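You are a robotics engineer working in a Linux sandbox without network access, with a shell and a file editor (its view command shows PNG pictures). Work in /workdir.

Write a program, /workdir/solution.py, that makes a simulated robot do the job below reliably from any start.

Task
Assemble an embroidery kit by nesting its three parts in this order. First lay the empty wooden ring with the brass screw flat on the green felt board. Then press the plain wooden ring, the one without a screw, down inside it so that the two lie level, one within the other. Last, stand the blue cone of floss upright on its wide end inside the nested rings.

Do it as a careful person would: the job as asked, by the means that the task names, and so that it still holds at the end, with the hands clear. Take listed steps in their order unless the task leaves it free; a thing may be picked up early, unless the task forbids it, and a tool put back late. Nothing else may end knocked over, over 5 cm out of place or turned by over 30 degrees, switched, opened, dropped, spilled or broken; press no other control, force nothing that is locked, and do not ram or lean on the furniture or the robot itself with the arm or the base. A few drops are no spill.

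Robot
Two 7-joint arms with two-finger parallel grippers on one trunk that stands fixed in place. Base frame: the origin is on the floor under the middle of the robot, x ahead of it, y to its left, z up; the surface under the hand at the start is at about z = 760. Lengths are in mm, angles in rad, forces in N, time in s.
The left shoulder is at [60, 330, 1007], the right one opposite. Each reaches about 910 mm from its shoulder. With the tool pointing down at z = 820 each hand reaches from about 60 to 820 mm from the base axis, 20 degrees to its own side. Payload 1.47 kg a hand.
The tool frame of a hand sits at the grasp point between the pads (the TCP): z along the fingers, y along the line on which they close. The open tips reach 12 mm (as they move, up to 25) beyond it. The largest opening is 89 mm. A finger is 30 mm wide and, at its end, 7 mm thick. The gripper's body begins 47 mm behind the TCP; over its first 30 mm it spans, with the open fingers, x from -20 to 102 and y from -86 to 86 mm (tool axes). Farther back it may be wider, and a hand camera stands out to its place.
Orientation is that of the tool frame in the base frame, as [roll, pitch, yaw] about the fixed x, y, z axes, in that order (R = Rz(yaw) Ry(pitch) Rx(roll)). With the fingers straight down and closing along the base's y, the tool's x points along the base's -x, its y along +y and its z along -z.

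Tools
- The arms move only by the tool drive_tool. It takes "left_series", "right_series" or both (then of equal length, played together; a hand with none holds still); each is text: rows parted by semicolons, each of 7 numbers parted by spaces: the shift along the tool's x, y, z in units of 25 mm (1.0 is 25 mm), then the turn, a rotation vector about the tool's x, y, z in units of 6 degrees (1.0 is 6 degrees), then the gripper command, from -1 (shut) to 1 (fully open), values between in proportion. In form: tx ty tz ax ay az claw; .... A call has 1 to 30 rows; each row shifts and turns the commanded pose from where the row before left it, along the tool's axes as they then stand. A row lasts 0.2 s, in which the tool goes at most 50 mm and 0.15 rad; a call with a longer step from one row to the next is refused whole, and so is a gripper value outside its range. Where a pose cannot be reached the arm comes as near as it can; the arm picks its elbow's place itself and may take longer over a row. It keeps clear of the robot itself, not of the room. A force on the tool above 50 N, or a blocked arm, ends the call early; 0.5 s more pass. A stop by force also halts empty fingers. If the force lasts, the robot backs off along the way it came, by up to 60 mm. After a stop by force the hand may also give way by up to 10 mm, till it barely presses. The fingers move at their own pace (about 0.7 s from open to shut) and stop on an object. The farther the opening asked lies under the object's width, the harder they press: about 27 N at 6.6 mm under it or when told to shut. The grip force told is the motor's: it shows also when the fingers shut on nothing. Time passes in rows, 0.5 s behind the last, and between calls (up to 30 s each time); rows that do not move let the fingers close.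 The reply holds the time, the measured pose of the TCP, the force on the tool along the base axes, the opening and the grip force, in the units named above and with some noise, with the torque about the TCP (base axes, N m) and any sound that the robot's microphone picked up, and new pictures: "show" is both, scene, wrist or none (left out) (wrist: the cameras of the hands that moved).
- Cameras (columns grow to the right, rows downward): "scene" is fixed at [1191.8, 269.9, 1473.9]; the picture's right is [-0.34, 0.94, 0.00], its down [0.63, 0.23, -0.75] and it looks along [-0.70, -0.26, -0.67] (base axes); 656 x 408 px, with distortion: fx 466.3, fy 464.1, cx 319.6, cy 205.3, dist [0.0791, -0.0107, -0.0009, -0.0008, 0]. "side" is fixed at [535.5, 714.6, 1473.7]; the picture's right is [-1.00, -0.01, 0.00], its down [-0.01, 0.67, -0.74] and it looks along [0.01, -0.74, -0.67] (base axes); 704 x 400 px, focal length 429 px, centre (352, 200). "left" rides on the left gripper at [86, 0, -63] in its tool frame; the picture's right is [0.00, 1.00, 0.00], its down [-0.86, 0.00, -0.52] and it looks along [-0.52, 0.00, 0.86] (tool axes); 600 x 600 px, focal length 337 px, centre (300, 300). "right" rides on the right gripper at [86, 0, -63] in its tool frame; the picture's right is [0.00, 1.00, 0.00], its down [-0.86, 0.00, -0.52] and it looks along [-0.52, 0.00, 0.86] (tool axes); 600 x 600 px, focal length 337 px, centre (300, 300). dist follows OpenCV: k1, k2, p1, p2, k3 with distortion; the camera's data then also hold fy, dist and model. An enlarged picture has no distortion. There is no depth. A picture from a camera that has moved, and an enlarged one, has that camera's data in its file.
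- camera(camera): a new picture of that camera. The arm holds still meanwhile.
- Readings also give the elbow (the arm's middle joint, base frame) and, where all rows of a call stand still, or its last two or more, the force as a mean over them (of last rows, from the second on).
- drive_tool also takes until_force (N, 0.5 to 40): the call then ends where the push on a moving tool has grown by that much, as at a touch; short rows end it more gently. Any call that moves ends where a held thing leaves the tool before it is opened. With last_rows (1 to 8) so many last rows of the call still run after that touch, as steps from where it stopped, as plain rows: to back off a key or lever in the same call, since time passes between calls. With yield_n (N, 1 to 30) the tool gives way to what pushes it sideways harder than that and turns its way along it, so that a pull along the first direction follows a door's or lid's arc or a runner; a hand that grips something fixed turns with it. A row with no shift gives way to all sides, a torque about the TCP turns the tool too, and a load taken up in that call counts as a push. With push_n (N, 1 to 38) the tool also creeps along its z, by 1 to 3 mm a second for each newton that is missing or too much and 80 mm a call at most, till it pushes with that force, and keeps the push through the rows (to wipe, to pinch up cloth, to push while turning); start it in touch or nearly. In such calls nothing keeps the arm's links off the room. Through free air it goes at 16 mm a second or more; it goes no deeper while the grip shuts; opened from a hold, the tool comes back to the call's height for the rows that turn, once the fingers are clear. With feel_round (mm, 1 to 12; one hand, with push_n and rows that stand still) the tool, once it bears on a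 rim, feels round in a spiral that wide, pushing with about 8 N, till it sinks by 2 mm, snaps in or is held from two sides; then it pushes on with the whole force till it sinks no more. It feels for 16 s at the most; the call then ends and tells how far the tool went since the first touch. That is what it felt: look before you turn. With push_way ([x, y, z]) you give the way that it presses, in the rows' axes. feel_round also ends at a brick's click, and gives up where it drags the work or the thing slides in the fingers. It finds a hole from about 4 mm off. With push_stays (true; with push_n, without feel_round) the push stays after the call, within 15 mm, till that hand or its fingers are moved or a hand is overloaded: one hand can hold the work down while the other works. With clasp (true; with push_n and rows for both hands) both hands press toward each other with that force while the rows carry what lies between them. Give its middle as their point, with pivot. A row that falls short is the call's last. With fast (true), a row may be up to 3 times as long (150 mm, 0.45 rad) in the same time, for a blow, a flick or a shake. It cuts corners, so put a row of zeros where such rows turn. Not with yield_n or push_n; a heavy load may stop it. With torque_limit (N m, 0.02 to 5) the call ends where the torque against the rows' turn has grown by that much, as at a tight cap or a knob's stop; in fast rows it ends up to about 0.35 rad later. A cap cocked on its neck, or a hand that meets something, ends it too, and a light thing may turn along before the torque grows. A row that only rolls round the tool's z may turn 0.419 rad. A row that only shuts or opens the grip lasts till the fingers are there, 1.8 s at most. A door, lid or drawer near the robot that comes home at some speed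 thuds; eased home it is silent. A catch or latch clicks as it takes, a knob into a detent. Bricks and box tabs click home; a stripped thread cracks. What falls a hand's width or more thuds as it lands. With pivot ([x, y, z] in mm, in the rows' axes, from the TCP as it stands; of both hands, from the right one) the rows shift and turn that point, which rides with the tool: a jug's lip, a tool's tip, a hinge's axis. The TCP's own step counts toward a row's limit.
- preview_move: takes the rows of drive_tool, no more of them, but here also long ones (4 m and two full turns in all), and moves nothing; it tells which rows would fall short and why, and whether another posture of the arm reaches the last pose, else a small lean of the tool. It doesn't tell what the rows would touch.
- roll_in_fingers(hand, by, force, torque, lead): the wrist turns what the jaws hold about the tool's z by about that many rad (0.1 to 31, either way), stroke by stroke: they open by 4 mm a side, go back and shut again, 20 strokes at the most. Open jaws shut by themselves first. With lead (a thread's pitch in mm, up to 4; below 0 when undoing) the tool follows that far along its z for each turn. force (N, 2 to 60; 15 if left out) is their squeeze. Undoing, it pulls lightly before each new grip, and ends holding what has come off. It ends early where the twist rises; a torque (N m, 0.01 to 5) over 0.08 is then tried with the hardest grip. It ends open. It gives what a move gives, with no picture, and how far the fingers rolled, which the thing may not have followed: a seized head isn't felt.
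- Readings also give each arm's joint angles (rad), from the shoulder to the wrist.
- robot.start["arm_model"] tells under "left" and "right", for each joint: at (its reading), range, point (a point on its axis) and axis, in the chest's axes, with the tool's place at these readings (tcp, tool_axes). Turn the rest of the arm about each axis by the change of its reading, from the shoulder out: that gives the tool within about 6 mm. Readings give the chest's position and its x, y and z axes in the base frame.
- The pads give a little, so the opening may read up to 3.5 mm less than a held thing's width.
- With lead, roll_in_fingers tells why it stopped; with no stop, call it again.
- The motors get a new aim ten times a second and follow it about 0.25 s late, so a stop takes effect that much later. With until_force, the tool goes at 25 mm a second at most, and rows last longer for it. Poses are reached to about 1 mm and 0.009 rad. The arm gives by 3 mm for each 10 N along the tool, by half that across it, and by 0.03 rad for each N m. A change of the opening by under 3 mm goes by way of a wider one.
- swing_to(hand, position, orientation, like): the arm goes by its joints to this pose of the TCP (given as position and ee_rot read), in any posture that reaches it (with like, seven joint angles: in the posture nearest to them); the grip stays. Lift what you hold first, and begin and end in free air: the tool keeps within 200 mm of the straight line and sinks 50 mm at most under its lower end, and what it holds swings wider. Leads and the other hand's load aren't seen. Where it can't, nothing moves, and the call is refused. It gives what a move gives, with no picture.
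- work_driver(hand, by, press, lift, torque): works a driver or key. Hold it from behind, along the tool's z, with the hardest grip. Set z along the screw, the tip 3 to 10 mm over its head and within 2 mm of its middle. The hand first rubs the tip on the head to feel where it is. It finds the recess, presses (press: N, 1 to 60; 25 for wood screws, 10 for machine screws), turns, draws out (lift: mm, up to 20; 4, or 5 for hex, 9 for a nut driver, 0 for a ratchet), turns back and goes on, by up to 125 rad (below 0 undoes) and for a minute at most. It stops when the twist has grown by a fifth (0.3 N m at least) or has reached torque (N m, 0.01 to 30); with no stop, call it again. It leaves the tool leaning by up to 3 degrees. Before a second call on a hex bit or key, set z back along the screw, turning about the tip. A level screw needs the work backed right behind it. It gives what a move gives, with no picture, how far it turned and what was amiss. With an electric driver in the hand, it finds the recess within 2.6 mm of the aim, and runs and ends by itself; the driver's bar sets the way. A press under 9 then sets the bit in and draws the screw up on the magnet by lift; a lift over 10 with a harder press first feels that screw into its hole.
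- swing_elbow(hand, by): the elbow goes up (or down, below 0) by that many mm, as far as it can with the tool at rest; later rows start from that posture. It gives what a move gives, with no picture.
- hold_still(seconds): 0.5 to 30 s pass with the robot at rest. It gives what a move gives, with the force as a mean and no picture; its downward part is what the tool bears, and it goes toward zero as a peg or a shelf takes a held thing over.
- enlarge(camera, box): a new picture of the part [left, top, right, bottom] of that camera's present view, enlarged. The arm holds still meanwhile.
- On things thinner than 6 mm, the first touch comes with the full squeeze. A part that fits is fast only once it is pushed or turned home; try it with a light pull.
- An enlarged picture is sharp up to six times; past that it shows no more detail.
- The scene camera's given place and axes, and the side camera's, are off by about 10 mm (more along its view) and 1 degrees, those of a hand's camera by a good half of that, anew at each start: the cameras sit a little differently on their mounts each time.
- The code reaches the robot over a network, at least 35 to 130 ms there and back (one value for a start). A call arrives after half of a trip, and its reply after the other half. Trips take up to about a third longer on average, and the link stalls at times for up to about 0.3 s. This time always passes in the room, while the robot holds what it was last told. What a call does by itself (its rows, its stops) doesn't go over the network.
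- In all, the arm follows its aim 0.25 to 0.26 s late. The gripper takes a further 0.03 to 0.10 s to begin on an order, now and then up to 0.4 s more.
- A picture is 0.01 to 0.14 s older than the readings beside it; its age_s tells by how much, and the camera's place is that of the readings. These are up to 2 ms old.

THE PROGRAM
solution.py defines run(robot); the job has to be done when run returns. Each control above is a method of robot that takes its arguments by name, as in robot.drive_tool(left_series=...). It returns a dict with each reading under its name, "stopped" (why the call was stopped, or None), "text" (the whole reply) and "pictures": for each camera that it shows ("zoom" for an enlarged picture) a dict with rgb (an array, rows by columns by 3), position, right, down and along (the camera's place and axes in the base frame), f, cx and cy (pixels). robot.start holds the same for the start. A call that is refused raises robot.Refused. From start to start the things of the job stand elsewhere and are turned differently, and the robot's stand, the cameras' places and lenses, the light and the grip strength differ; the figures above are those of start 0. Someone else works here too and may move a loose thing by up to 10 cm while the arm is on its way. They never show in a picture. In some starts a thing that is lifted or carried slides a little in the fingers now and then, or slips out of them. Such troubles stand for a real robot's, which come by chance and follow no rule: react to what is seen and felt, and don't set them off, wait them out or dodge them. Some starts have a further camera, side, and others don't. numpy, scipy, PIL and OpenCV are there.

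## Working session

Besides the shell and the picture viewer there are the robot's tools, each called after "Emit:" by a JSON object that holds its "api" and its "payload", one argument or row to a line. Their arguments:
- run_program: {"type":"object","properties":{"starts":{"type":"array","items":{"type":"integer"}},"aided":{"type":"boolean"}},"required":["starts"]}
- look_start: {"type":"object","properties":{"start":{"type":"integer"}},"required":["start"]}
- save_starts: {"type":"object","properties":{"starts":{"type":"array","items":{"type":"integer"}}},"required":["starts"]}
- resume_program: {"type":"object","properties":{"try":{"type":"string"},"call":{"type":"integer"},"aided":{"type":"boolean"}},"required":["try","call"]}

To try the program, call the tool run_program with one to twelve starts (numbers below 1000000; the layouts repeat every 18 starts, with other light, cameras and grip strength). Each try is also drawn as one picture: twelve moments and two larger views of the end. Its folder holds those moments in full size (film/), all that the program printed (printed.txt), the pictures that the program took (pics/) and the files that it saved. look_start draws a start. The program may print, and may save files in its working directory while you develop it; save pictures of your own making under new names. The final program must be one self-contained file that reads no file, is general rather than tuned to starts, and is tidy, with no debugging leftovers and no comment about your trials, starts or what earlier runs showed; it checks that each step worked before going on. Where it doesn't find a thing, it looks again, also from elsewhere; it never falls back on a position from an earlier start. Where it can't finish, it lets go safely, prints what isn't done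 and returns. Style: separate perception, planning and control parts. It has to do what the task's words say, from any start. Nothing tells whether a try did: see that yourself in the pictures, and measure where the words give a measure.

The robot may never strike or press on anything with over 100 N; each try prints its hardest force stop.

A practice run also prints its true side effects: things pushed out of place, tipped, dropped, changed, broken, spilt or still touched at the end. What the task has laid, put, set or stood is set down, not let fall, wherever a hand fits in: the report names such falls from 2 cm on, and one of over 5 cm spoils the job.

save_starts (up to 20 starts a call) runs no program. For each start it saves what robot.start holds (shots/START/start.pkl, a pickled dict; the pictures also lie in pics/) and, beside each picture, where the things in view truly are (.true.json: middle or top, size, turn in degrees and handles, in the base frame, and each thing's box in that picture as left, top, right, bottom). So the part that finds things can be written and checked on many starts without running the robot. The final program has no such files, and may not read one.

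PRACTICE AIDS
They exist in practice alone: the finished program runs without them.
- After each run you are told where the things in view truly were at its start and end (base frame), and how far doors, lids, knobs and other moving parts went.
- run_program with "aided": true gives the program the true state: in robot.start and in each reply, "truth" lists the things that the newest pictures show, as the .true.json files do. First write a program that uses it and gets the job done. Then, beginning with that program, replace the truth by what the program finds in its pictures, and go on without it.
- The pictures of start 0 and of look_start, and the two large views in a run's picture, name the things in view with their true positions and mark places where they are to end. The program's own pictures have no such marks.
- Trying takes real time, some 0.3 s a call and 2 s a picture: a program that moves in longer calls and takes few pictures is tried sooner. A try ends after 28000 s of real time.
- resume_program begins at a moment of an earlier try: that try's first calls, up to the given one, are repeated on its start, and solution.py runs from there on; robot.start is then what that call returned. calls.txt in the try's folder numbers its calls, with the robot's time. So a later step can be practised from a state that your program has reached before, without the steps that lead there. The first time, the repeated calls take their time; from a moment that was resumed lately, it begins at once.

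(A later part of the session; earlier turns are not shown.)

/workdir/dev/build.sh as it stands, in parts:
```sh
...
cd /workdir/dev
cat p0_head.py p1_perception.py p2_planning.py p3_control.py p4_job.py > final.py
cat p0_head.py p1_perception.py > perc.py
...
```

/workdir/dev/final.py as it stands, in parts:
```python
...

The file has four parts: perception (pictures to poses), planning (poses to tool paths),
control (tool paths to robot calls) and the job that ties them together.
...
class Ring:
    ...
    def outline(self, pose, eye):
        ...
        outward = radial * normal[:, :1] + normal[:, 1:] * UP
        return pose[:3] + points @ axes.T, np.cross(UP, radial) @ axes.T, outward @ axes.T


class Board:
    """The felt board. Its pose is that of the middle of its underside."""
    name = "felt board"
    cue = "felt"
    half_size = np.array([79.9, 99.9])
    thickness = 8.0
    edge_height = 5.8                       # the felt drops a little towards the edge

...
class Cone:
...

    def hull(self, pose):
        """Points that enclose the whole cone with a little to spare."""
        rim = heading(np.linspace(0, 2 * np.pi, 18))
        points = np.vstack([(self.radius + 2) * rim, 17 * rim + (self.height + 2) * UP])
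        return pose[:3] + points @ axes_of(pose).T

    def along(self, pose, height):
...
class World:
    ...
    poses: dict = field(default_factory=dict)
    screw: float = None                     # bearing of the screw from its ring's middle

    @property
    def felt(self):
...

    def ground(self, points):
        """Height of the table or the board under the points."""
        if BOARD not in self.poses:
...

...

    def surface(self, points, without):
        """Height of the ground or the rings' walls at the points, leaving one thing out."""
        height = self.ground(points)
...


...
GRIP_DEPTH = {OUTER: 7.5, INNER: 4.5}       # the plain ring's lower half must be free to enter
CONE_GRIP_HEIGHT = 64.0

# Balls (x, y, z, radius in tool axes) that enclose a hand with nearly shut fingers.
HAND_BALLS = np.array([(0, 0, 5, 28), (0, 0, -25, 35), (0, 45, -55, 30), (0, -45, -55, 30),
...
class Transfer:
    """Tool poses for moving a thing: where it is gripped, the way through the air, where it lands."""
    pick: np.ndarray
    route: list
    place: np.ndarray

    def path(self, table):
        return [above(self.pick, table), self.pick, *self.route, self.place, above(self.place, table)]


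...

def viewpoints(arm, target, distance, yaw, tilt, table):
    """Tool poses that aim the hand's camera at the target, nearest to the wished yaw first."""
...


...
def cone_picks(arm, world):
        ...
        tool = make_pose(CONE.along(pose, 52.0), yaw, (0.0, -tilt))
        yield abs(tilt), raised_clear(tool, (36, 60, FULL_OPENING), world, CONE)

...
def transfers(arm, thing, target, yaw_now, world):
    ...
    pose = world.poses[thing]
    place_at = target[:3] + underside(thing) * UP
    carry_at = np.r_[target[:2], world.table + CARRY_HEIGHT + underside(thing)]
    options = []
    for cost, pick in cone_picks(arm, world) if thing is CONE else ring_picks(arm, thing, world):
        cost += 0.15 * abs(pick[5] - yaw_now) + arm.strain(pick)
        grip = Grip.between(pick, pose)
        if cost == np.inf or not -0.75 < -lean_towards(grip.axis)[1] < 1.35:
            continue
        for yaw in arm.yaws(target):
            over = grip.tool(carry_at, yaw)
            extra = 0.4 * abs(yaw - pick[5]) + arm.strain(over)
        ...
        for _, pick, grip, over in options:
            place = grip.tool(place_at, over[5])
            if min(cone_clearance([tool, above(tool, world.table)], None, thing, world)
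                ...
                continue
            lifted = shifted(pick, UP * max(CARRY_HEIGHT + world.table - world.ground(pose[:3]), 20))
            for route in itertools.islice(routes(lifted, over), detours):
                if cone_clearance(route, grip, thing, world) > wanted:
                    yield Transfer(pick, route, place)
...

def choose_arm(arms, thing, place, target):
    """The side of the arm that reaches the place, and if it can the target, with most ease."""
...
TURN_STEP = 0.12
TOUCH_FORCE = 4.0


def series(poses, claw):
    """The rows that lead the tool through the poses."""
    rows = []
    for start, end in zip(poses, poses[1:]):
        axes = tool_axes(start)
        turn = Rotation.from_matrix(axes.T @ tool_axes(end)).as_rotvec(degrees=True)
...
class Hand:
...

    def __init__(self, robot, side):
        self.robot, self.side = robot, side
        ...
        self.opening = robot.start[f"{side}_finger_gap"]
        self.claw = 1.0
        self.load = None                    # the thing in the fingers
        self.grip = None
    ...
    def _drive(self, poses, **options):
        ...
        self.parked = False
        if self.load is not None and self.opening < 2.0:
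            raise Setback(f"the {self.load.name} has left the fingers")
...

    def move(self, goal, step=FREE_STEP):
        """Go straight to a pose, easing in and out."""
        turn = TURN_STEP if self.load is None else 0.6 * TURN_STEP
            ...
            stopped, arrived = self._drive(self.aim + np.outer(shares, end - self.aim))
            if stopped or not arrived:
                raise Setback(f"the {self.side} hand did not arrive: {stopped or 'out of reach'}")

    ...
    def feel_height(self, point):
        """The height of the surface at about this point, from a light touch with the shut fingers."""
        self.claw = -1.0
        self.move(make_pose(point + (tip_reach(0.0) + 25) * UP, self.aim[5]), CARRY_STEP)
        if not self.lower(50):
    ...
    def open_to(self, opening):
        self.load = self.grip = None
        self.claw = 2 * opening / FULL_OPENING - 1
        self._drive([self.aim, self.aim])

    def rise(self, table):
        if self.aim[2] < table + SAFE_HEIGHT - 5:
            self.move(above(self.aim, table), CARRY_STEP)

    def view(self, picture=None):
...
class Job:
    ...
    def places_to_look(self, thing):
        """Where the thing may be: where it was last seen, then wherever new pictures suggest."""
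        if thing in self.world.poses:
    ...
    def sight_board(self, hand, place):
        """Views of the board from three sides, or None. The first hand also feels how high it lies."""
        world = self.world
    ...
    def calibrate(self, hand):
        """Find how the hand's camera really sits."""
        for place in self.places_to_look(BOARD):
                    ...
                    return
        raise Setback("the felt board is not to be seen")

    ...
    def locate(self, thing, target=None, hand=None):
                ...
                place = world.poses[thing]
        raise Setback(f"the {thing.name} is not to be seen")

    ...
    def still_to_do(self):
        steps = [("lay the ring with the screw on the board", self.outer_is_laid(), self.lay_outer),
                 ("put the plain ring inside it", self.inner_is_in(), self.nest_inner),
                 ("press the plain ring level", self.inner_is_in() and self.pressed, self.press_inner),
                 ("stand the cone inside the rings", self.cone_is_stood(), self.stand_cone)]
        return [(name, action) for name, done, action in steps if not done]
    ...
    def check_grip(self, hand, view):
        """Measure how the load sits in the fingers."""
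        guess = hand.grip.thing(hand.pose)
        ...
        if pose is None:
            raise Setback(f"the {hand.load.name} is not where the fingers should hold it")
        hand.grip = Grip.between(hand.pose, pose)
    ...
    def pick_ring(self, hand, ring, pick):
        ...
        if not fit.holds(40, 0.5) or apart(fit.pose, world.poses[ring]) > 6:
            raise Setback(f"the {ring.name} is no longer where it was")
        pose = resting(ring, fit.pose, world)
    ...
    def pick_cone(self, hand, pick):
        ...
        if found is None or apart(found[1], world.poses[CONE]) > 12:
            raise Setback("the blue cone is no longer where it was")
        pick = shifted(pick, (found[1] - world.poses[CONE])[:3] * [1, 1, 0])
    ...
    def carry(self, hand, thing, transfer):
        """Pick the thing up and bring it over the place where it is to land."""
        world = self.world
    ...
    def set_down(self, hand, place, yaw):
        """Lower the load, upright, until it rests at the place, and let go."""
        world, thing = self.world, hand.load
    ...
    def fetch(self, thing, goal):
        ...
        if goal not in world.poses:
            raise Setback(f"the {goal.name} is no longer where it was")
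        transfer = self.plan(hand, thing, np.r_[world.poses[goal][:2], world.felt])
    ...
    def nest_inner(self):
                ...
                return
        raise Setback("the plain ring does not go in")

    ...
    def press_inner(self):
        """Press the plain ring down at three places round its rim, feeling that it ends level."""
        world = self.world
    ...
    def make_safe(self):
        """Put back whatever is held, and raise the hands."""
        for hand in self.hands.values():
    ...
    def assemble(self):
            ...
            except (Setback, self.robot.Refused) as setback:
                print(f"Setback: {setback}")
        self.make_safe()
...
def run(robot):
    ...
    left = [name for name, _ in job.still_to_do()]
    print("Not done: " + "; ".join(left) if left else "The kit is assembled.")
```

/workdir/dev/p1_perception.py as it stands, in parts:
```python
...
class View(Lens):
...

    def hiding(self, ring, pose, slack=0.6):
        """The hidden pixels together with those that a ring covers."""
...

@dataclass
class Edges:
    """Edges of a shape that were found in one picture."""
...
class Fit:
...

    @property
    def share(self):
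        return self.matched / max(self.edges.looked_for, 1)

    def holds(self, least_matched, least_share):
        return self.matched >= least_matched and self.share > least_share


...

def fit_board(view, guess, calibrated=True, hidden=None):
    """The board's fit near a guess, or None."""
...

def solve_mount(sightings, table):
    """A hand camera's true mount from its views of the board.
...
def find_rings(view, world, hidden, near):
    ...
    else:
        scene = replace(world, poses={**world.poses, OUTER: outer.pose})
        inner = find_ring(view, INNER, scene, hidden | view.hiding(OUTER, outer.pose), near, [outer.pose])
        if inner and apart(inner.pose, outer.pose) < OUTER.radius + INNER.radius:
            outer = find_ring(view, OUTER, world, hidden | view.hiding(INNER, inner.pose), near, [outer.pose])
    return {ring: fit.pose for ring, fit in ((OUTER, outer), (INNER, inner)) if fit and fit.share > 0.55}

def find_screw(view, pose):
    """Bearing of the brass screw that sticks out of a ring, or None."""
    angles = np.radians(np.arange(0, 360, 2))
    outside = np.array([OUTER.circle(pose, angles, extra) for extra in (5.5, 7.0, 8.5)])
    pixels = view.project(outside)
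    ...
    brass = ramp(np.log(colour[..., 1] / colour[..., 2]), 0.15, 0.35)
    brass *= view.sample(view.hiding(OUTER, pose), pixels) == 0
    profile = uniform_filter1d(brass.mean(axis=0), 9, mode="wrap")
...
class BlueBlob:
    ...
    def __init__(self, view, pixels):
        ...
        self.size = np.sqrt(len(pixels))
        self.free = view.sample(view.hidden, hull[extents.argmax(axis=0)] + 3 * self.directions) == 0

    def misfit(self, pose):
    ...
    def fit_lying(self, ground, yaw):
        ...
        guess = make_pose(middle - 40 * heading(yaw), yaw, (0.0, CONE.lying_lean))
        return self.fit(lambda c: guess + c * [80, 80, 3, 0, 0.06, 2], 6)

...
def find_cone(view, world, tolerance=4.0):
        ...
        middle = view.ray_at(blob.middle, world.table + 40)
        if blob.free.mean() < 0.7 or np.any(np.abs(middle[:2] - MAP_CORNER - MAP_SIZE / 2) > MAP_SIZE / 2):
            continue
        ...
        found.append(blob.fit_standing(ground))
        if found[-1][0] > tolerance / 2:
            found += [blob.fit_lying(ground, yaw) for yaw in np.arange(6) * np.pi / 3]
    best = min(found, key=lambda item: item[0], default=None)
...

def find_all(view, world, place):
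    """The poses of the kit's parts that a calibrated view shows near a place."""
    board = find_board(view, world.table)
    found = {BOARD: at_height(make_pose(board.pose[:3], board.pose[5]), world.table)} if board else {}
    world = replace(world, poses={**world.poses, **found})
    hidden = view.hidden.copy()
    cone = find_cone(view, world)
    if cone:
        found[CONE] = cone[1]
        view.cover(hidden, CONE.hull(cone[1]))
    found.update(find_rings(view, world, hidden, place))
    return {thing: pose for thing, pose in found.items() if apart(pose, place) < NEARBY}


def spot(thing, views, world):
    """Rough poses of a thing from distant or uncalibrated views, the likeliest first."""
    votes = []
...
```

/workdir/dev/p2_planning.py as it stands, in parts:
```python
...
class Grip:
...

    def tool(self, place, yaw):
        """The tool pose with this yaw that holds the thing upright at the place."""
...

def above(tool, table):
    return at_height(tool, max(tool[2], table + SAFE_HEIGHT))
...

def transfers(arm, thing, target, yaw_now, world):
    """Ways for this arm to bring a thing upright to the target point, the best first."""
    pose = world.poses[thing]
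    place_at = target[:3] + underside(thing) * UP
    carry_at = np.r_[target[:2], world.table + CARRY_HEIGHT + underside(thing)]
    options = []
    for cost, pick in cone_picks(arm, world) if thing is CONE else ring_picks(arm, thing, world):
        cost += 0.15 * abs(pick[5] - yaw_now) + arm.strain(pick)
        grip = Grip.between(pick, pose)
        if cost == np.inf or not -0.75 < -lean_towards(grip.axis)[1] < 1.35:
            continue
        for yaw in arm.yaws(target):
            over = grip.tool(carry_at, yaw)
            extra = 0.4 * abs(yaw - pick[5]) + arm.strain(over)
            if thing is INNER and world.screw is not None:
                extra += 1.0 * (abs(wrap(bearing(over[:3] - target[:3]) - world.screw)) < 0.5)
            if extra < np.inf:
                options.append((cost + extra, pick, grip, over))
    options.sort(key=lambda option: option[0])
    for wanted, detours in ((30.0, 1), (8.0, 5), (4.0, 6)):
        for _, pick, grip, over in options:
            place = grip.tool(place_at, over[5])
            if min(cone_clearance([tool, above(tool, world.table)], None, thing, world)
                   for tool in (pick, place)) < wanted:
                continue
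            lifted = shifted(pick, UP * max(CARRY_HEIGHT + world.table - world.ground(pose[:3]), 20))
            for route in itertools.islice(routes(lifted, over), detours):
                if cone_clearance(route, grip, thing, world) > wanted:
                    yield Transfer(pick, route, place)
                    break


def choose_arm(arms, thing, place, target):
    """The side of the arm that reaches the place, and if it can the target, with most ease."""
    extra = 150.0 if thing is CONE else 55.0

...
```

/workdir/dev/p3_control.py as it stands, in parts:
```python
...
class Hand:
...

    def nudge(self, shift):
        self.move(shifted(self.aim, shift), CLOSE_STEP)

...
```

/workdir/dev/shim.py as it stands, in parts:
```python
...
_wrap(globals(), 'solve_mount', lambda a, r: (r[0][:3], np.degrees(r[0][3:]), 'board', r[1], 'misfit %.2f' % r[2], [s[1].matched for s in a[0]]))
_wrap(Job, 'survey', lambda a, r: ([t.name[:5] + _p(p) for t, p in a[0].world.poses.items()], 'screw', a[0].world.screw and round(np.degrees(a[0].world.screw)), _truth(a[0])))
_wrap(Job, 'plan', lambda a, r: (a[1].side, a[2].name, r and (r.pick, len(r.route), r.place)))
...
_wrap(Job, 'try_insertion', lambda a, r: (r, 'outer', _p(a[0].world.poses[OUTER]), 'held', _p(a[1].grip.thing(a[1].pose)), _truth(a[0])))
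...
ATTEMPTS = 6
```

```bash
cd /workdir/dev; mkdir -p bak1; cp p*.py shim.py bak1/
python3 - <<'E'
import re
def sub(path, old, new, count=1):
    s=open(path).read()
    assert s.count(old)>=1, (path, old)
    open(path,'w').write(s.replace(old,new) if count==0 else s.replace(old,new,count))

# ---------------- p0
p='p0_head.py'
sub(p,'''        return pose[:3] + points @ axes.T, np.cross(UP, radial) @ axes.T, outward @ axes.T
''','''        return pose[:3] + points @ axes.T, np.cross(UP, radial) @ axes.T, outward @ axes.T

    def pieces(self, pose):
        """Corner points of convex pieces that together enclose the ring."""
        angles = np.linspace(0, 2 * np.pi, 49)
        rise = (self.half_height + 0.6) * axes_of(pose)[:, 2]
        rims = np.array([self.circle(pose, angles, a * (self.half_wall + 0.6)) + b * rise
                         for a in (1, -1) for b in (1, -1)])
        return [rims[:, k:k + 2].reshape(-1, 3) for k in range(len(angles) - 1)]
''')
sub(p,'''    def hull(self, pose):
        """Points that enclose the whole cone with a little to spare."""
        rim = heading(np.linspace(0, 2 * np.pi, 18))
        points = np.vstack([(self.radius + 2) * rim, 17 * rim + (self.height + 2) * UP])
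        return pose[:3] + points @ axes_of(pose).T
''','''    def pieces(self, pose):
        """Corner points of one convex piece that encloses the cone."""
        rim = heading(np.linspace(0, 2 * np.pi, 18))
        points = np.vstack([(self.radius + 2) * rim, 17 * rim + (self.height + 2) * UP])
        return [pose[:3] + points @ axes_of(pose).T]
''')
sub(p,'''    screw: float = None                     # bearing of the screw from its ring's middle
''','''    screw: float = None                     # bearing of the screw from its ring's middle
    misses: list = field(default_factory=list)      # tool poses at which a grip failed
''')
sub(p,'''    def ground(self, points):
''','''    def others(self, thing):
        """The poses of the rings and the cone, leaving one thing out."""
        return {other: pose for other, pose in self.poses.items() if other not in (thing, BOARD)}

    def ground(self, points):
''')
sub(p,'''    def surface(self, points, without):
''','''    def settled(self, ring, pose):
        """A ring's measured pose, set flat on the ground if that is how it lies."""
        flat = self.laid_flat(ring, pose)
        return flat if slant(pose) < 0.03 and abs(pose[2] - flat[2]) < 4 else pose

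    def surface(self, points, without):
''')

# ---------------- p1
p='p1_perception.py'
s=open(p).read()
a=s.index('    def hiding(self, ring, pose'); b=s.index('@dataclass\nclass Edges')
s=s[:a]+'''    def hiding(self, poses):
        """The hidden pixels together with those that things at these poses cover."""
        mask = self.hidden.copy()
        for thing, pose in poses.items():
            for piece in thing.pieces(pose):
                self.cover(mask, piece)
        return mask


'''+s[b:]
a=s.index('def fit_board('); b=s.index('def solve_mount')
s=s[:a]+'''def find_board(view, table, known=None, hidden=None, calibrated=True):
    """The board's fit, at its known pose if it is still there, or None."""
    limits = [40, 40, 2.5, 0.012, 0.012, 0.3] if calibrated else [40, 40, 30, 0.05, 0.05, 0.3]
    if known is not None:
        fit = fit_edges(view, BOARD, at_height(make_pose(known[:3], known[5]), table), limits, hidden=hidden)
        if fit.holds(30, 0.7):
            return fit
    likeliest = spot_board(view, table)
    fit = likeliest and fit_edges(view, BOARD, likeliest[1], limits, (20, 10, 5, 3), hidden)
    return fit if fit and fit.holds(30, 0.55) else None


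'''+s[b:]
s=s.replace("hidden | view.hiding(OUTER, outer.pose)","hidden | view.hiding({OUTER: outer.pose})")
s=s.replace("hidden | view.hiding(INNER, inner.pose)","hidden | view.hiding({INNER: inner.pose})")
s=s.replace('''def find_screw(view, pose):
    """Bearing of the brass screw that sticks out of a ring, or None."""
    angles = np.radians(np.arange(0, 360, 2))
    outside = np.array([OUTER.circle(pose, angles, extra)''','''def find_screw(view, world):
    """Bearing of the brass screw that sticks out of its ring, or None."""
    angles = np.radians(np.arange(0, 360, 2))
    outside = np.array([OUTER.circle(world.poses[OUTER], angles, extra)''')
s=s.replace("view.sample(view.hiding(OUTER, pose), pixels) == 0","view.sample(view.hiding(world.others(None)), pixels) == 0")
s=s.replace('''        self.free = view.sample(view.hidden, hull[extents.argmax(axis=0)] + 3 * self.directions) == 0
''','''        self.free = view.sample(cv2.dilate(view.hidden, np.ones((7, 7))), hull[extents.argmax(axis=0)]) == 0
''')
s=s.replace("guess + c * [80, 80, 3, 0, 0.06, 2], 6)","guess + np.tanh(c) * [80, 80, 3, 0, 0.06, 2], 6)")
s=s.replace('''        if blob.free.mean() < 0.7 or np.any(''','''        if blob.free.mean() < 0.6 or np.any(''')
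s=s.replace('''        if found[-1][0] > tolerance / 2:
''','''        if found[-1][0] > tolerance / 2 and blob.free.all():
''')
a=s.index('def find_all('); b=s.index('def spot(thing')
s=s[:a]+'''def find_all(view, world, place):
    """The poses of the kit's parts that a calibrated view shows near a place."""
    found = {}
    board = find_board(view, world.table, world.poses.get(BOARD))
    if board:
        found[BOARD] = at_height(make_pose(board.pose[:3], board.pose[5]), world.table)
    cone = find_cone(view, world.updated(found))
    if cone:
        found[CONE] = cone[1]
    world = world.updated(found)
    hidden = view.hiding({CONE: world.poses[CONE]} if CONE in world.poses else {})
    found.update(find_rings(view, world, hidden, place))
    return {thing: pose for thing, pose in found.items() if apart(pose, place) < NEARBY}


'''+s[b:]
s=s.replace("scene = replace(world, poses={**world.poses, OUTER: outer.pose})","scene = world.updated({OUTER: outer.pose})")
open(p,'w').write(s)
sub('p0_head.py','''    def others(self, thing):
''','''    def updated(self, poses):
        return replace(self, poses={**self.poses, **poses})

    def others(self, thing):
''')

# ---------------- p2
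p='p2_planning.py'
sub(p,'''CONE_GRIP_HEIGHT = 64.0
''','''CONE_GRIP_HEIGHT = 64.0
LYING_CONE_OPENING = 66.0
''')
sub(p,'''    """Tool poses for moving a thing: where it is gripped, the way through the air, where it lands."""
    pick: np.ndarray
    route: list
    place: np.ndarray

    def path(self, table):
        return [above(self.pick, table), self.pick, *self.route, self.place, above(self.place, table)]
''','''    """Tool poses for moving a thing: where it is gripped, its upright way through the air, where it lands."""
    pick: np.ndarray
    route: list
    place: np.ndarray

    @property
    def lifted(self):
        return at_height(self.pick, max(self.route[0][2], self.pick[2] + 20))

    def path(self, table):
        return [above(self.pick, table), self.pick, self.lifted, *self.route, self.place,
                above(self.place, table)]
''')
sub(p,"raised_clear(tool, (36, 60, FULL_OPENING), world, CONE)","raised_clear(tool, (36, 50, LYING_CONE_OPENING), world, CONE)")
sub(p,'''    place_at = target[:3] + underside(thing) * UP
    carry_at = np.r_[target[:2], world.table + CARRY_HEIGHT + underside(thing)]
''','''    height = world.table + CARRY_HEIGHT + underside(thing)
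''')
sub(p,'''        cost += 0.15 * abs(pick[5] - yaw_now) + arm.strain(pick)
''','''        cost += 0.15 * abs(pick[5] - yaw_now) + arm.strain(pick)
        cost += sum(apart(pick, miss) < 35 and abs(wrap(pick[5] - miss[5])) < 0.5 for miss in world.misses)
''')
sub(p,"over = grip.tool(carry_at, yaw)","over = grip.tool(np.r_[target[:2], height], yaw)")
sub(p,"place = grip.tool(place_at, over[5])","place = landing(grip, thing, target, over[5], world)")
sub(p,'''            lifted = shifted(pick, UP * max(CARRY_HEIGHT + world.table - world.ground(pose[:3]), 20))
            for route in itertools.islice(routes(lifted, over), detours):
''','''            for route in itertools.islice(routes(grip.tool(np.r_[pose[:2], height], pick[5]), over), detours):
''')
sub(p,'''def viewpoints(''','''def landing(grip, thing, place, yaw, world):
    """The tool pose at which the held thing rests, flat or standing, at the place."""
    return grip.tool(np.r_[place[:2], world.ground(place[:3]) + underside(thing)], yaw)


def viewpoints(''')
sub(p,'''def choose_arm(''','''def press_points(arm, yaw, world):
    """Sets of three tool poses whose shut fingertips rest on the nested rings, the most spread first."""
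    pose = world.poses[INNER]
    yaw = np.clip(yaw, *arm.yaws(pose, margin=0.7)[[0, -1]])
    for spread in (2.1, 1.8, 1.5, 1.2, 0.8, 0.4):
        angles = bearing(arm.shoulder - pose[:3]) + spread * np.array([-1, 0, 1])
        yield [at_height(make_pose(point, yaw), world.rim + tip_reach(0.0))
               for point in INNER.circle(pose, angles, extra=1.0)]


def handover_places(arms, places):
    """Some of the places, those that both arms reach most easily first."""
    ranked = sorted(places, key=lambda place: max(apart(place, arm.shoulder) for arm in arms))
    return ranked[:60:12]


def choose_arm(''')
sub('p0_head.py','''    def updated(self, poses):
''','''    @property
    def rim(self):
        """Height of the top of a ring that lies on the board."""
        return self.felt + 2 * Ring.half_height

    def updated(self, poses):
''')

# ---------------- p3
p='p3_control.py'
sub(p,'''    def move(self, goal, step=FREE_STEP):
''','''    def move(self, goal, step=FREE_STEP, must_arrive=True):
''')
sub(p,"            if stopped or not arrived:\n","            if stopped or (must_arrive and not arrived):\n")
sub(p,'''    def rise(self, table):
        if self.aim[2] < table + SAFE_HEIGHT - 5:
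            self.move(above(self.aim, table), CARRY_STEP)
''','''    def lift_to(self, height, step=CLOSE_STEP):
        """Go straight up to this height, or as near to it as the arm reaches."""
        if self.aim[2] < height - 4:
            self.move(at_height(self.aim, height), step, must_arrive=False)

    def rise(self, table):
        self.lift_to(table + SAFE_HEIGHT, CARRY_STEP)
''')
E
cat > p4_job.py <<'E'
# ======================================================================================
# The job
# ======================================================================================

ATTEMPTS = 20
PRESS_FORCE = 10.0
CALIBRATION_VIEWS = [(0.0, 330, 0.1), (2.2, 250, -0.3), (1.1, 240, 0.15)]    # turn, distance, tilt
SWEEP = [(x, y) for x in (480.0, 700.0) for y in (0.0, 300.0, 580.0, -300.0, -580.0)]
BETWEEN_THE_ARMS = np.array([480.0, 0.0])


class Lookout:
    """Finds things with the cameras and keeps the world up to date."""

    def __init__(self, robot, hands, world):
        self.robot, self.hands, self.world = robot, hands, world
        pictures = robot.start["pictures"]
        self.whites = {name: table_colour(picture) for name, picture in pictures.items() if name not in hands}
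        views = [hand.view(pictures[side]) for side, hand in hands.items()]
        views += [View(pictures[name], white) for name, white in self.whites.items()]
        self.leads = {thing: spot(thing, views, world)[:2] for thing in (BOARD, OUTER, INNER, CONE)}

    def make_room(self, hand):
        for other in self.hands.values():
            if other is not hand:
                other.park(self.world.table)
        return hand

    def hand_for(self, thing, place):
        """The hand that best reaches the place and, from there, the board."""
        arms = [hand.arm for hand in self.hands.values()]
        return self.hands[choose_arm(arms, thing, place, self.world.poses.get(BOARD, place))]

    def places_to_look(self, thing):
        """Where the thing may be: where it was last seen, then wherever new pictures suggest."""
        if thing in self.world.poses:
            yield self.world.poses[thing]
        while self.leads[thing]:
            yield self.leads[thing].pop(0)
        self.make_room(None)
        views = [View(self.robot.camera(camera=name)["pictures"][name], white)
                 for name, white in self.whites.items()]
        yield from spot(thing, views, self.world)[:3]
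        for place in np.array(SWEEP):
            hand = min(self.hands.values(), key=lambda each: apart(each.arm.shoulder, place))
            view = self.make_room(hand).look_at(place, self.world.table, distance=340)
            yield from spot(thing, [view] if view else [], self.world)[:2]

    def sight_board(self, hand, place):
        """Views of the board from three sides, or None. The first hand also feels how high it lies."""
        world = self.world
        yaws = hand.arm.yaws(place, margin=0.6)
        first = np.clip(hand.aim[5], yaws[0], yaws[-1])
        way = 1 if first < yaws.mean() else -1
        sightings = []
        for turn, distance, tilt in CALIBRATION_VIEWS:
            if len(sightings) == 2 and all(each.mount is None for each in self.hands.values()):
                world.table = hand.feel_height(board_spot(hand.arm, place)) - BOARD.thickness
            view = hand.look_at(place, world.table, distance, first + way * turn, tilt)
            fit = view and find_board(view, world.table, calibrated=False)
            if fit is None:
                return None
            sightings.append((view, fit))
            place = fit.pose
        return sightings

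    def calibrate(self, hand):
        """Find how the hand's camera really sits."""
        for place in self.places_to_look(BOARD):
            for _ in range(2):
                sightings = self.sight_board(self.make_room(hand), place)
                if sightings is None:
                    break
                mount, place, misfit = solve_mount(sightings, self.world.table)
                if misfit < 0.7:
                    hand.mount, self.world.poses[BOARD] = mount, place
                    return
        raise Setback("the felt board is not to be seen")

    def survey(self, view, place, sought):
        """Measure the sought thing and all that lies at the place. Elsewhere, closer looks stand."""
        world, found = self.world, find_all(view, self.world, place)
        kept = {thing: pose for thing, pose in world.poses.items()
                if thing is not sought and apart(pose, place) > 60 and not (thing is CONE and thing in found)}
        world.poses = {**found, **kept}
        if OUTER in found and OUTER not in kept:
            world.screw = find_screw(view, world)

    def locate(self, thing, hand=None):
        """Take a close look at the thing. Returns the hand that looked."""
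        world = self.world
        for place in self.places_to_look(thing):
            for _ in range(3):
                looker = hand or self.hand_for(thing, place)
                if looker.mount is None:
                    self.calibrate(looker)
                view = self.make_room(looker).look_at(place, world.table)
                if view is None:
                    break
                self.survey(view, place, thing)
                if thing not in world.poses:
                    break
                if apart(world.poses[thing], place) < 45:
                    self.leads[thing] = []
                    return looker
                place = world.poses[thing]
        raise Setback(f"the {thing.name} is not to be seen")

    def check_grip(self, hand, view):
        """Measure how the load sits in the fingers."""
        guess = hand.grip.thing(hand.pose)
        if hand.load is CONE:
            pose = fit_held_cone(view, guess, hand.pose)
        else:
            pinch = hand.pose[:3] + tool_axes(hand.pose)[:, 2] * (tip_reach(hand.opening) - 2)
            pose = fit_held_ring(view, hand.load, guess, pinch, view.hiding(self.world.others(hand.load)))
        if pose is None:
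            raise Setback(f"the {hand.load.name} is not where the fingers should hold it")
        hand.grip = Grip.between(hand.pose, pose)
        return pose

    def line_up(self, hand, goal):
        """The poses of the load and of what it is to go on or into, both from one picture."""
        world, view = self.world, hand.view()
        held = self.check_grip(hand, view)
        hidden = view.hiding({**world.others(goal), hand.load: held})
        if goal is BOARD:
            fit = find_board(view, world.table, world.poses[BOARD], hidden)
        else:
            fit = fit_edges(view, goal, world.laid_flat(goal, world.poses[goal]), FLAT, (14, 8, 4, 3), hidden)
        if hand.load is CONE and fit.edges.looked_for < 30:     # the hand and the cone hide the rings
            return held, world.poses[goal]
        if fit is None or not fit.holds(15 if hand.load is CONE else 30, 0.55):
            raise Setback(f"the {goal.name} is no longer where it was")
        world.poses[goal] = fit.pose
        return held, fit.pose


class Handler:
    """Picks things up, carries them and sets them down."""

    def __init__(self, lookout):
        self.lookout, self.hands, self.world = lookout, lookout.hands, lookout.world
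        self.way_back = []                  # the tool poses that the load has come through

    def plan(self, hand, thing, target):
        options = transfers(hand.arm, thing, target, hand.aim[5], self.world)
        return next((option for option in itertools.islice(options, 0, 150, 3)
                     if hand.reaches(option.path(self.world.table))), None)

    def grip_at(self, hand, thing, pick, leeway, widths):
        """Feel down to the pick pose and shut the fingers on something of about these widths."""
        if not (hand.lower(hand.aim[2] - pick[2]) and hand.pose[2] > pick[2] + leeway):
            hand.open_to(0.0)
            if widths[0] < hand.opening < widths[1]:
                return
        self.world.misses.append(pick)
        raise Setback(f"the fingers did not get hold of the {thing.name}")

    def pick_ring(self, hand, ring, pick):
        world, known = self.world, self.world.poses[ring]
        hand.claw = claw_for(RING_OPENING)
        hand.move(above(pick, world.table))
        hand.move(shifted(pick, 32 * UP), CARRY_STEP)
        view = hand.view()
        fit = fit_edges(view, ring, known, [10, 10, 4, 0.03, 0.03, 0], hidden=view.hiding(world.others(ring)))
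        if not fit.holds(40, 0.5) or apart(fit.pose, known) > 6:
            raise Setback(f"the {ring.name} is no longer where it was")
        pose = world.settled(ring, fit.pose)
        side = np.sign(wrap(bearing(pick[:3] - known[:3]) - pick[5]))
        pick = ring_pinch(ring, pose, pick[5], side, world)[0]
        hand.move(shifted(pick, 14 * UP), CLOSE_STEP)
        self.grip_at(hand, ring, pick, 1.5, (3.0, 9.0))
        return pose

    def pick_cone(self, hand, pick):
        world, known = self.world, self.world.poses[CONE]
        hand.move(above(pick, world.table))
        found = find_cone(hand.view(), world)
        turn = np.inf if found is None else np.linalg.norm(axes_of(found[1])[:, 2] - axes_of(known)[:, 2])
        if turn > 0.3 or apart(found[1], known) > 12:
            raise Setback("the blue cone is no longer where it was")
        pick = shifted(pick, (CONE.along(found[1], 55.0) - CONE.along(known, 55.0)) * [1, 1, 0])
        hand.claw = claw_for(FULL_OPENING if slant(known) < 0.7 else LYING_CONE_OPENING)
        hand.move(at_height(pick, min(hand.aim[2], pick[2] + 70)), CLOSE_STEP)
        self.grip_at(hand, CONE, pick, 6.0, (26.0, 54.0))
        return found[1]

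    def carry(self, hand, thing, transfer):
        """Pick the thing up and bring it over the place where it is to land."""
        pose = self.pick_cone(hand, transfer.pick) if thing is CONE else self.pick_ring(hand, thing, transfer.pick)
        hand.load, hand.grip = thing, Grip.between(hand.pose, pose)
        del self.world.poses[thing]
        self.way_back = []
        hand.lift_to(transfer.lifted[2])
        self.lookout.check_grip(hand, hand.view())
        for tool in transfer.route:
            self.way_back.insert(0, tool)
            hand.move(tool, CARRY_STEP)

    def fetch(self, hand, thing, goal):
        """Bring the thing over the goal. False if this hand could only pass it on to the other."""
        transfer = self.plan(hand, thing, self.world.poses[goal])
        if transfer is None:
            self.pass_on(hand, thing)
            return False
        self.carry(hand, thing, transfer)
        return True

    def pass_on(self, hand, thing):
        """Set the thing down on bare table that both arms reach."""
        world = self.world
        view = hand.look_at(BETWEEN_THE_ARMS, world.table, distance=340)
        places = free_places(view, world.table, thing.radius + 25) if view else []
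        for place in handover_places([each.arm for each in self.hands.values()], places):
            transfer = self.plan(hand, thing, place)
            if transfer:
                self.carry(hand, thing, transfer)
                self.set_down(hand, place)
                return
        raise Setback(f"the {thing.name} cannot be brought to its place")

    def set_down(self, hand, place):
        """Lower the load, upright, until it rests at the place, and let go."""
        tool = landing(hand.grip, hand.load, place, hand.aim[5], self.world)
        hand.move(at_height(tool, max(hand.aim[2], tool[2] + 22)), CARRY_STEP)
        hand.move(shifted(tool, 16 * UP), CLOSE_STEP)
        if not hand.lower(24):
            hand.lower(12)
        self.let_go(hand, FULL_OPENING if hand.load is CONE else hand.opening + 12)

    def let_go(self, hand, opening):
        self.world.poses[hand.load] = hand.grip.thing(hand.pose)
        hand.open_to(opening)
        hand.rise(self.world.table)

    def put_back(self, hand):
        """Take the load back the way it came. If that has failed before, lower it where it is."""
        way, self.way_back = self.way_back, []
        if way:
            hand.lift_to(way[0][2])
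            for tool in way:
                hand.move(tool, CARRY_STEP)
            self.set_down(hand, hand.grip.thing(hand.pose))
        else:
            hand.lower(hand.aim[2] - self.world.table - 15)
            self.let_go(hand, min(hand.opening + 24, FULL_OPENING))

    def free_the_hands(self):
        """Put back whatever is held, and raise the hands."""
        for hand in self.hands.values():
            if hand.load is not None and hand.opening > EMPTY_GAP:
                self.put_back(hand)
            elif hand.load is not None:
                self.lookout.leads[hand.load] = [hand.grip.thing(hand.pose)]
                hand.load = None
            elif hand.claw == claw_for(0.0) and hand.opening > EMPTY_GAP:
                hand.open_to(min(hand.opening + 14, FULL_OPENING))
            hand.rise(self.world.table)


class Job:
    """The steps of the task, and the checks that tell which of them are still to do."""

    def __init__(self, robot):
        self.robot, self.world = robot, World()
        self.hands = {side: Hand(robot, side) for side in ("left", "right")}
        self.lookout = Lookout(robot, self.hands, self.world)
        self.handler = Handler(self.lookout)
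        self.pressed = False

    def outer_is_laid(self):
        poses = self.world.poses
        return (OUTER in poses and BOARD in poses and slant(poses[OUTER]) < 0.04
                and BOARD.margin(poses[BOARD], OUTER.circle(poses[OUTER], extra=OUTER.half_wall)).min() > 1)

    def inner_is_in(self):
        poses = self.world.poses
        if OUTER not in poses or INNER not in poses or apart(poses[INNER], poses[OUTER]) > 4:
            return False
        return self.pressed or (poses[INNER][2] - poses[OUTER][2] < 3.5 and slant(poses[INNER]) < 0.05)

    def cone_is_stood(self):
        poses = self.world.poses
        return (INNER in poses and CONE in poses and slant(poses[CONE]) < 0.15
                and apart(poses[CONE], poses[INNER]) < INNER.radius - CONE.radius - 8)

    def still_to_do(self):
        """Words, part and action of each step that is not done, in their order."""
        steps = [(self.outer_is_laid(), "lay the ring with the screw on the board", OUTER, self.lay_outer),
                 (self.inner_is_in(), "put the plain ring inside it", INNER, self.nest_inner),
                 (self.inner_is_in() and self.pressed, "press the plain ring level", INNER, self.press_inner),
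                 (self.cone_is_stood(), "stand the cone inside the rings", CONE, self.stand_cone)]
        return [step for done, *step in steps if not done]

    def lay_outer(self, hand):
        if self.handler.fetch(hand, OUTER, BOARD):
            self.handler.set_down(hand, self.lookout.line_up(hand, BOARD)[1])
            self.lookout.locate(OUTER, hand)

    def nest_inner(self, hand):
        self.pressed = False
        if not self.handler.fetch(hand, INNER, OUTER):
            return
        if not any(self.try_insertion(hand) for _ in range(5)):
            raise Setback("the plain ring does not go in")
        # Drawing it towards the fingers leaves all the play for the far side to drop in.
        hand.nudge(1.2 * UP + heading(bearing((hand.pose - self.world.poses[OUTER])[:3])))
        self.handler.let_go(hand, hand.opening + 6)

    def try_insertion(self, hand):
        """Line the held ring up with the other and lower it. True once it has entered."""
        rim, yaw = self.world.rim, hand.aim[5]
        hand.lift_to(rim + 45)
        hand.move(hand.grip.tool(np.r_[self.world.poses[OUTER][:2], rim + 30], yaw), CLOSE_STEP)
        held, outer = self.lookout.line_up(hand, OUTER)
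        if apart(outer, held) > 6 or slant(held) > 0.04:
            return False
        tool = hand.grip.tool(np.r_[outer[:2], rim + INNER.half_height + 4], yaw)
        hand.move(tool, CLOSE_STEP)
        if apart(tool, hand.pose) > 0.7:
            hand.nudge((tool - hand.pose)[:3] * [0.8, 0.8, 0.0])
        hand.lower(15)
        return hand.pose[2] - tip_reach(hand.opening) < rim + 2     # a finger has come down on the rim

    def press_inner(self, hand):
        """Press the plain ring down at three places round its rim, feeling that it ends level."""
        table = self.world.table
        tools = next((tools for tools in press_points(hand.arm, hand.aim[5], self.world)
                      if hand.reaches([above(tools[0], table), *tools, above(tools[-1], table)])), None)
        if tools is None:
            raise Setback("the nested rings are out of reach")
        hand.claw = claw_for(0.0)
        hand.move(above(tools[0], table))
        heights = []
        for tool in tools:
            hand.move(shifted(tool, 16 * UP), CARRY_STEP)
            hand.lower(24, PRESS_FORCE)
            heights.append(hand.pose[2] - tool[2])
            hand.lift_to(tool[2] + 16)
        self.pressed = np.abs(heights).max() < 3 and np.ptp(heights) < 1.5
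        self.lookout.locate(INNER, hand)

    def stand_cone(self, hand):
        if self.handler.fetch(hand, CONE, OUTER):
            self.handler.set_down(hand, self.lookout.line_up(hand, OUTER)[1])
            self.lookout.locate(CONE, hand)

    def advance(self, after_setback):
        """Look at the part that the next step needs, and take the step if it is still the next."""
        if after_setback or BOARD not in self.world.poses:
            self.lookout.locate(BOARD)
        for step in self.still_to_do()[:1]:
            _, part, action = step
            if CONE not in self.world.poses and part is not CONE:   # the rings must pass it by
                self.lookout.locate(CONE)
            hand = self.lookout.locate(part)
            if BOARD in self.world.poses and self.still_to_do()[:1] == [step]:
                action(hand)

    def withdraw(self):
        self.handler.free_the_hands()
        self.lookout.make_room(None)

    def attempt(self, action, *arguments):
        """Whether the action went without a setback."""
        try:
            action(*arguments)
        except (Setback, self.robot.Refused) as setback:
            print(f"Setback: {setback}")
            return False
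        return True

    def assemble(self):
        smooth = True
        for _ in range(ATTEMPTS):
            if smooth and not self.still_to_do():
                break
            smooth = self.attempt(self.handler.free_the_hands) and self.attempt(self.advance, not smooth)
        any(self.attempt(self.withdraw) for _ in range(3))


def run(robot):
    job = Job(robot)
    job.assemble()
    left = [words for words, _, _ in job.still_to_do()]
    print("Not done: " + "; ".join(left) if left else "The kit is assembled.")
E
python3 - <<'E'
def sub(path, old, new):
    s=open(path).read()
    assert s.count(old)>=1, (path, old)
    open(path,'w').write(s.replace(old,new))
p='p3_control.py'
sub(p,'''TOUCH_FORCE = 4.0

''','''TOUCH_FORCE = 4.0
EMPTY_GAP = 2.0                             # fingers that shut this far hold nothing


def claw_for(opening):
    return 2 * opening / FULL_OPENING - 1

''')
sub(p,"self.opening < 2.0:","self.opening <= EMPTY_GAP:")
sub(p,"self.claw = 2 * opening / FULL_OPENING - 1","self.claw = claw_for(opening)")
sub(p,"        self.claw = -1.0\n","        self.claw = claw_for(0.0)\n")
sub(p,"        self.claw = 1.0\n","        self.claw = claw_for(FULL_OPENING)\n")
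sub(p,"def __init__(self, robot, side):","def __init__(self, robot, side):")
p='shim.py'
s=open(p).read()
a=s.index("_wrap(Job, 'survey'"); b=s.index("_wrap(Hand, 'lower'")
s=s[:a]+'''_wrap(Lookout, 'survey', lambda a, r: (a[3].name[:5], [t.name[:5] + _p(p) for t, p in a[0].world.poses.items()], 'screw', a[0].world.screw and round(np.degrees(a[0].world.screw)), _truth(a[0])))
_wrap(Handler, 'plan', lambda a, r: (a[1].side, a[2].name, r and (r.pick, len(r.route), r.place)))
_wrap(Lookout, 'check_grip', lambda a, r: (_p(r), 'off', a[1].grip.offset, 'axis', a[1].grip.axis, 'gap', a[1].opening))
_wrap(Lookout, 'line_up', lambda a, r: ('held', _p(r[0]), 'goal', _p(r[1]), _LAST[-1], _truth(a[0])))
_wrap(Job, 'try_insertion', lambda a, r: (r, 'outer', _p(a[0].world.poses[OUTER]), 'held', _p(a[1].grip.thing(a[1].pose))))
_LAST = []
_wrap(globals(), 'fit_edges', lambda a, r: _LAST.append((r.matched, r.edges.looked_for)))
'''+s[b:]
s=s.replace("ATTEMPTS = 6","ATTEMPTS = 10")
open(p,'w').write(s)
E
./build.sh shim.py; python3 -m pyflakes final.py 2>/dev/null; awk 'length>115' final.py
```

```text
(no output)
```

```bash
cd /workdir/dev; python3 - <<'E'
def sub(path, old, new):
    s=open(path).read()
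    assert s.count(old)>=1, (path, old)
    open(path,'w').write(s.replace(old,new))
def between(path, a, b, new):
    s=open(path).read()
    i=s.index(a); j=s.index(b,i)
    open(path,'w').write(s[:i]+new+s[j:])
p='p2_planning.py'
between(p,'    def tool(self, place, yaw):','def above(','''    def tool(self, stop):
        """The tool pose that holds the thing upright at a stop: its place, with the tool's yaw."""
        tool = make_pose(stop[:3], stop[5], -lean_towards(self.axis))
        return shifted(tool, -axes_of(tool) @ self.offset)


@dataclass
class Transfer:
    """A way to move a thing."""
    pick: np.ndarray                        # the tool's pose as it grips
    lifted: np.ndarray                      # the same, clear of the ground
    route: list                             # the thing's stops in the air
    path: list                              # all the poses that the tool has to reach


''')
between(p,'def landing(','def viewpoints(','''def landing(thing, place, yaw, world):
    """The stop at which the thing rests, flat or standing, at the place."""
    return make_pose([*place[:2], world.ground(place[:3]) + underside(thing)], yaw)


''')
between(p,'def transfers(','def press_points(','''def transfers(arm, thing, target, yaw_now, world):
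    """Ways for this arm to bring a thing upright to the target, the best first."""
    pose, table = world.poses[thing], world.table
    height = table + CARRY_HEIGHT + underside(thing)
    options = []
    for cost, pick in cone_picks(arm, world) if thing is CONE else ring_picks(arm, thing, world):
        cost += 0.15 * abs(pick[5] - yaw_now) + arm.strain(pick)
        cost += sum(apart(pick, miss) < 35 and abs(wrap(pick[5] - miss[5])) < 0.5 for miss in world.misses)
        grip = Grip.between(pick, pose)
        if cost == np.inf or not -0.75 < -lean_towards(grip.axis)[1] < 1.35:
            continue
        for yaw in arm.yaws(target):
            end = make_pose([*target[:2], height], yaw)
            tool = grip.tool(end)
            extra = 0.4 * abs(yaw - pick[5]) + arm.strain(tool)
            if thing is INNER and world.screw is not None:
                extra += 1.0 * (abs(wrap(bearing(tool[:3] - target[:3]) - world.screw)) < 0.5)
            if extra < np.inf:
                options.append((cost + extra, pick, grip, end))
    options.sort(key=lambda option: option[0])
    for wanted, detours in ((30.0, 1), (8.0, 5), (4.0, 6)):
        for _, pick, grip, end in options:
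            place = grip.tool(landing(thing, target, end[5], world))
            arrival, departure = [above(pick, table), pick], [place, above(place, table)]
            if min(cone_clearance(leg, None, thing, world) for leg in (arrival, departure)) < wanted:
                continue
            for route in itertools.islice(routes(make_pose([*pose[:2], height], pick[5]), end), detours):
                tools = [grip.tool(stop) for stop in route]
                if cone_clearance(tools, grip, thing, world) > wanted:
                    lifted = at_height(pick, max(tools[0][2], pick[2] + 20))
                    yield Transfer(pick, lifted, route, [*arrival, lifted, *tools, *departure])
                    break


''')
p='p3_control.py'
sub(p,'''    def nudge(self, shift):
''','''    def bring(self, stop, step=CARRY_STEP):
        """Move the load, upright, to a stop."""
        self.move(self.grip.tool(stop), step)

    def nudge(self, shift):
''')
p='p4_job.py'
sub(p,'''        if hand.load is CONE and fit.edges.looked_for < 30:     # the hand and the cone hide the rings
            return held, world.poses[goal]
        if fit is None or not fit.holds(15 if hand.load is CONE else 30, 0.55):
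''','''        if hand.load is CONE and fit.edges.looked_for < 30:     # the hand and the cone hide the rings
            return held, world.poses[goal]
        if fit is None or fit.share < 0.55:
''')
sub(p,"# the tool poses that the load has come through","# the stops that the load has passed, the last first")
sub(p,'''        return next((option for option in itertools.islice(options, 0, 150, 3)
                     if hand.reaches(option.path(self.world.table))), None)
''','''        return next((each for each in itertools.islice(options, 0, 150, 3) if hand.reaches(each.path)), None)
''')
sub(p,'''        for tool in transfer.route:
            self.way_back.insert(0, tool)
            hand.move(tool, CARRY_STEP)
''','''        for stop in transfer.route:
            hand.bring(stop)
            self.way_back.insert(0, stop)
''')
sub(p,'''        tool = landing(hand.grip, hand.load, place, hand.aim[5], self.world)
        hand.move(at_height(tool, max(hand.aim[2], tool[2] + 22)), CARRY_STEP)
        hand.move(shifted(tool, 16 * UP), CLOSE_STEP)
        if not hand.lower(24):
''','''        tool = hand.grip.tool(landing(hand.load, place, hand.aim[5], self.world))
        hand.lift_to(tool[2] + 24)
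        hand.move(at_height(tool, hand.aim[2]), CLOSE_STEP)
        hand.move(shifted(tool, 16 * UP), CLOSE_STEP)
        if not hand.lower(24):
''')
sub(p,'''            hand.lift_to(way[0][2])
            for tool in way:
                hand.move(tool, CARRY_STEP)
            self.set_down(hand, hand.grip.thing(hand.pose))
''','''            hand.lift_to(hand.aim[2] + 15)
            self.lookout.check_grip(hand, hand.view())
            hand.lift_to(hand.grip.tool(way[0])[2])
            for stop in way:
                hand.bring(stop)
            self.set_down(hand, way[-1])
''')
sub(p,"hand.move(hand.grip.tool(np.r_[self.world.poses[OUTER][:2], rim + 30], yaw), CLOSE_STEP)","hand.bring(make_pose([*self.world.poses[OUTER][:2], rim + 30], yaw), CLOSE_STEP)")
sub(p,"tool = hand.grip.tool(np.r_[outer[:2], rim + INNER.half_height + 4], yaw)","tool = hand.grip.tool(make_pose([*outer[:2], rim + INNER.half_height + 4], yaw))")
between(p,'    def advance(','    def withdraw(','''    def advance(self, after_setback):
        """Look at the part that the next step needs, and take that step if it is still called for."""
        if after_setback or BOARD not in self.world.poses:
            self.lookout.locate(BOARD)
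        if CONE not in self.world.poses:    # the rings have to pass it by
            self.lookout.locate(CONE)
        for _, part, _ in self.still_to_do()[:1]:
            hand = self.lookout.locate(part)
            for _, needed, action in self.still_to_do()[:1]:
                if needed is part and BOARD in self.world.poses:
                    action(hand)

''')
sub(p,'''        any(self.attempt(self.withdraw) for _ in range(3))
''','''        for _ in range(3):
            if self.attempt(self.withdraw):
                break
''')
E
./build.sh shim.py; python3 t_survey.py ../runs/009_start6 2>&1 | tail -30
```

```text
Traceback (most recent call last):
  File "/workdir/dev/t_survey.py", line 24, in <module>
    for k,side,v,tool,gap,T,board in views(run):
                                     ~~~~~^^^^^
  File "/workdir/dev/t_survey.py", line 14, in views
    f=find_board(v,760,False)
  File "/workdir/dev/final.py", line 473, in find_board
    fit = fit_edges(view, BOARD, at_height(make_pose(known[:3], known[5]), table), limits, hidden=hidden)
                                                     ~~~~~^^^^
TypeError: 'bool' object is not subscriptable
```

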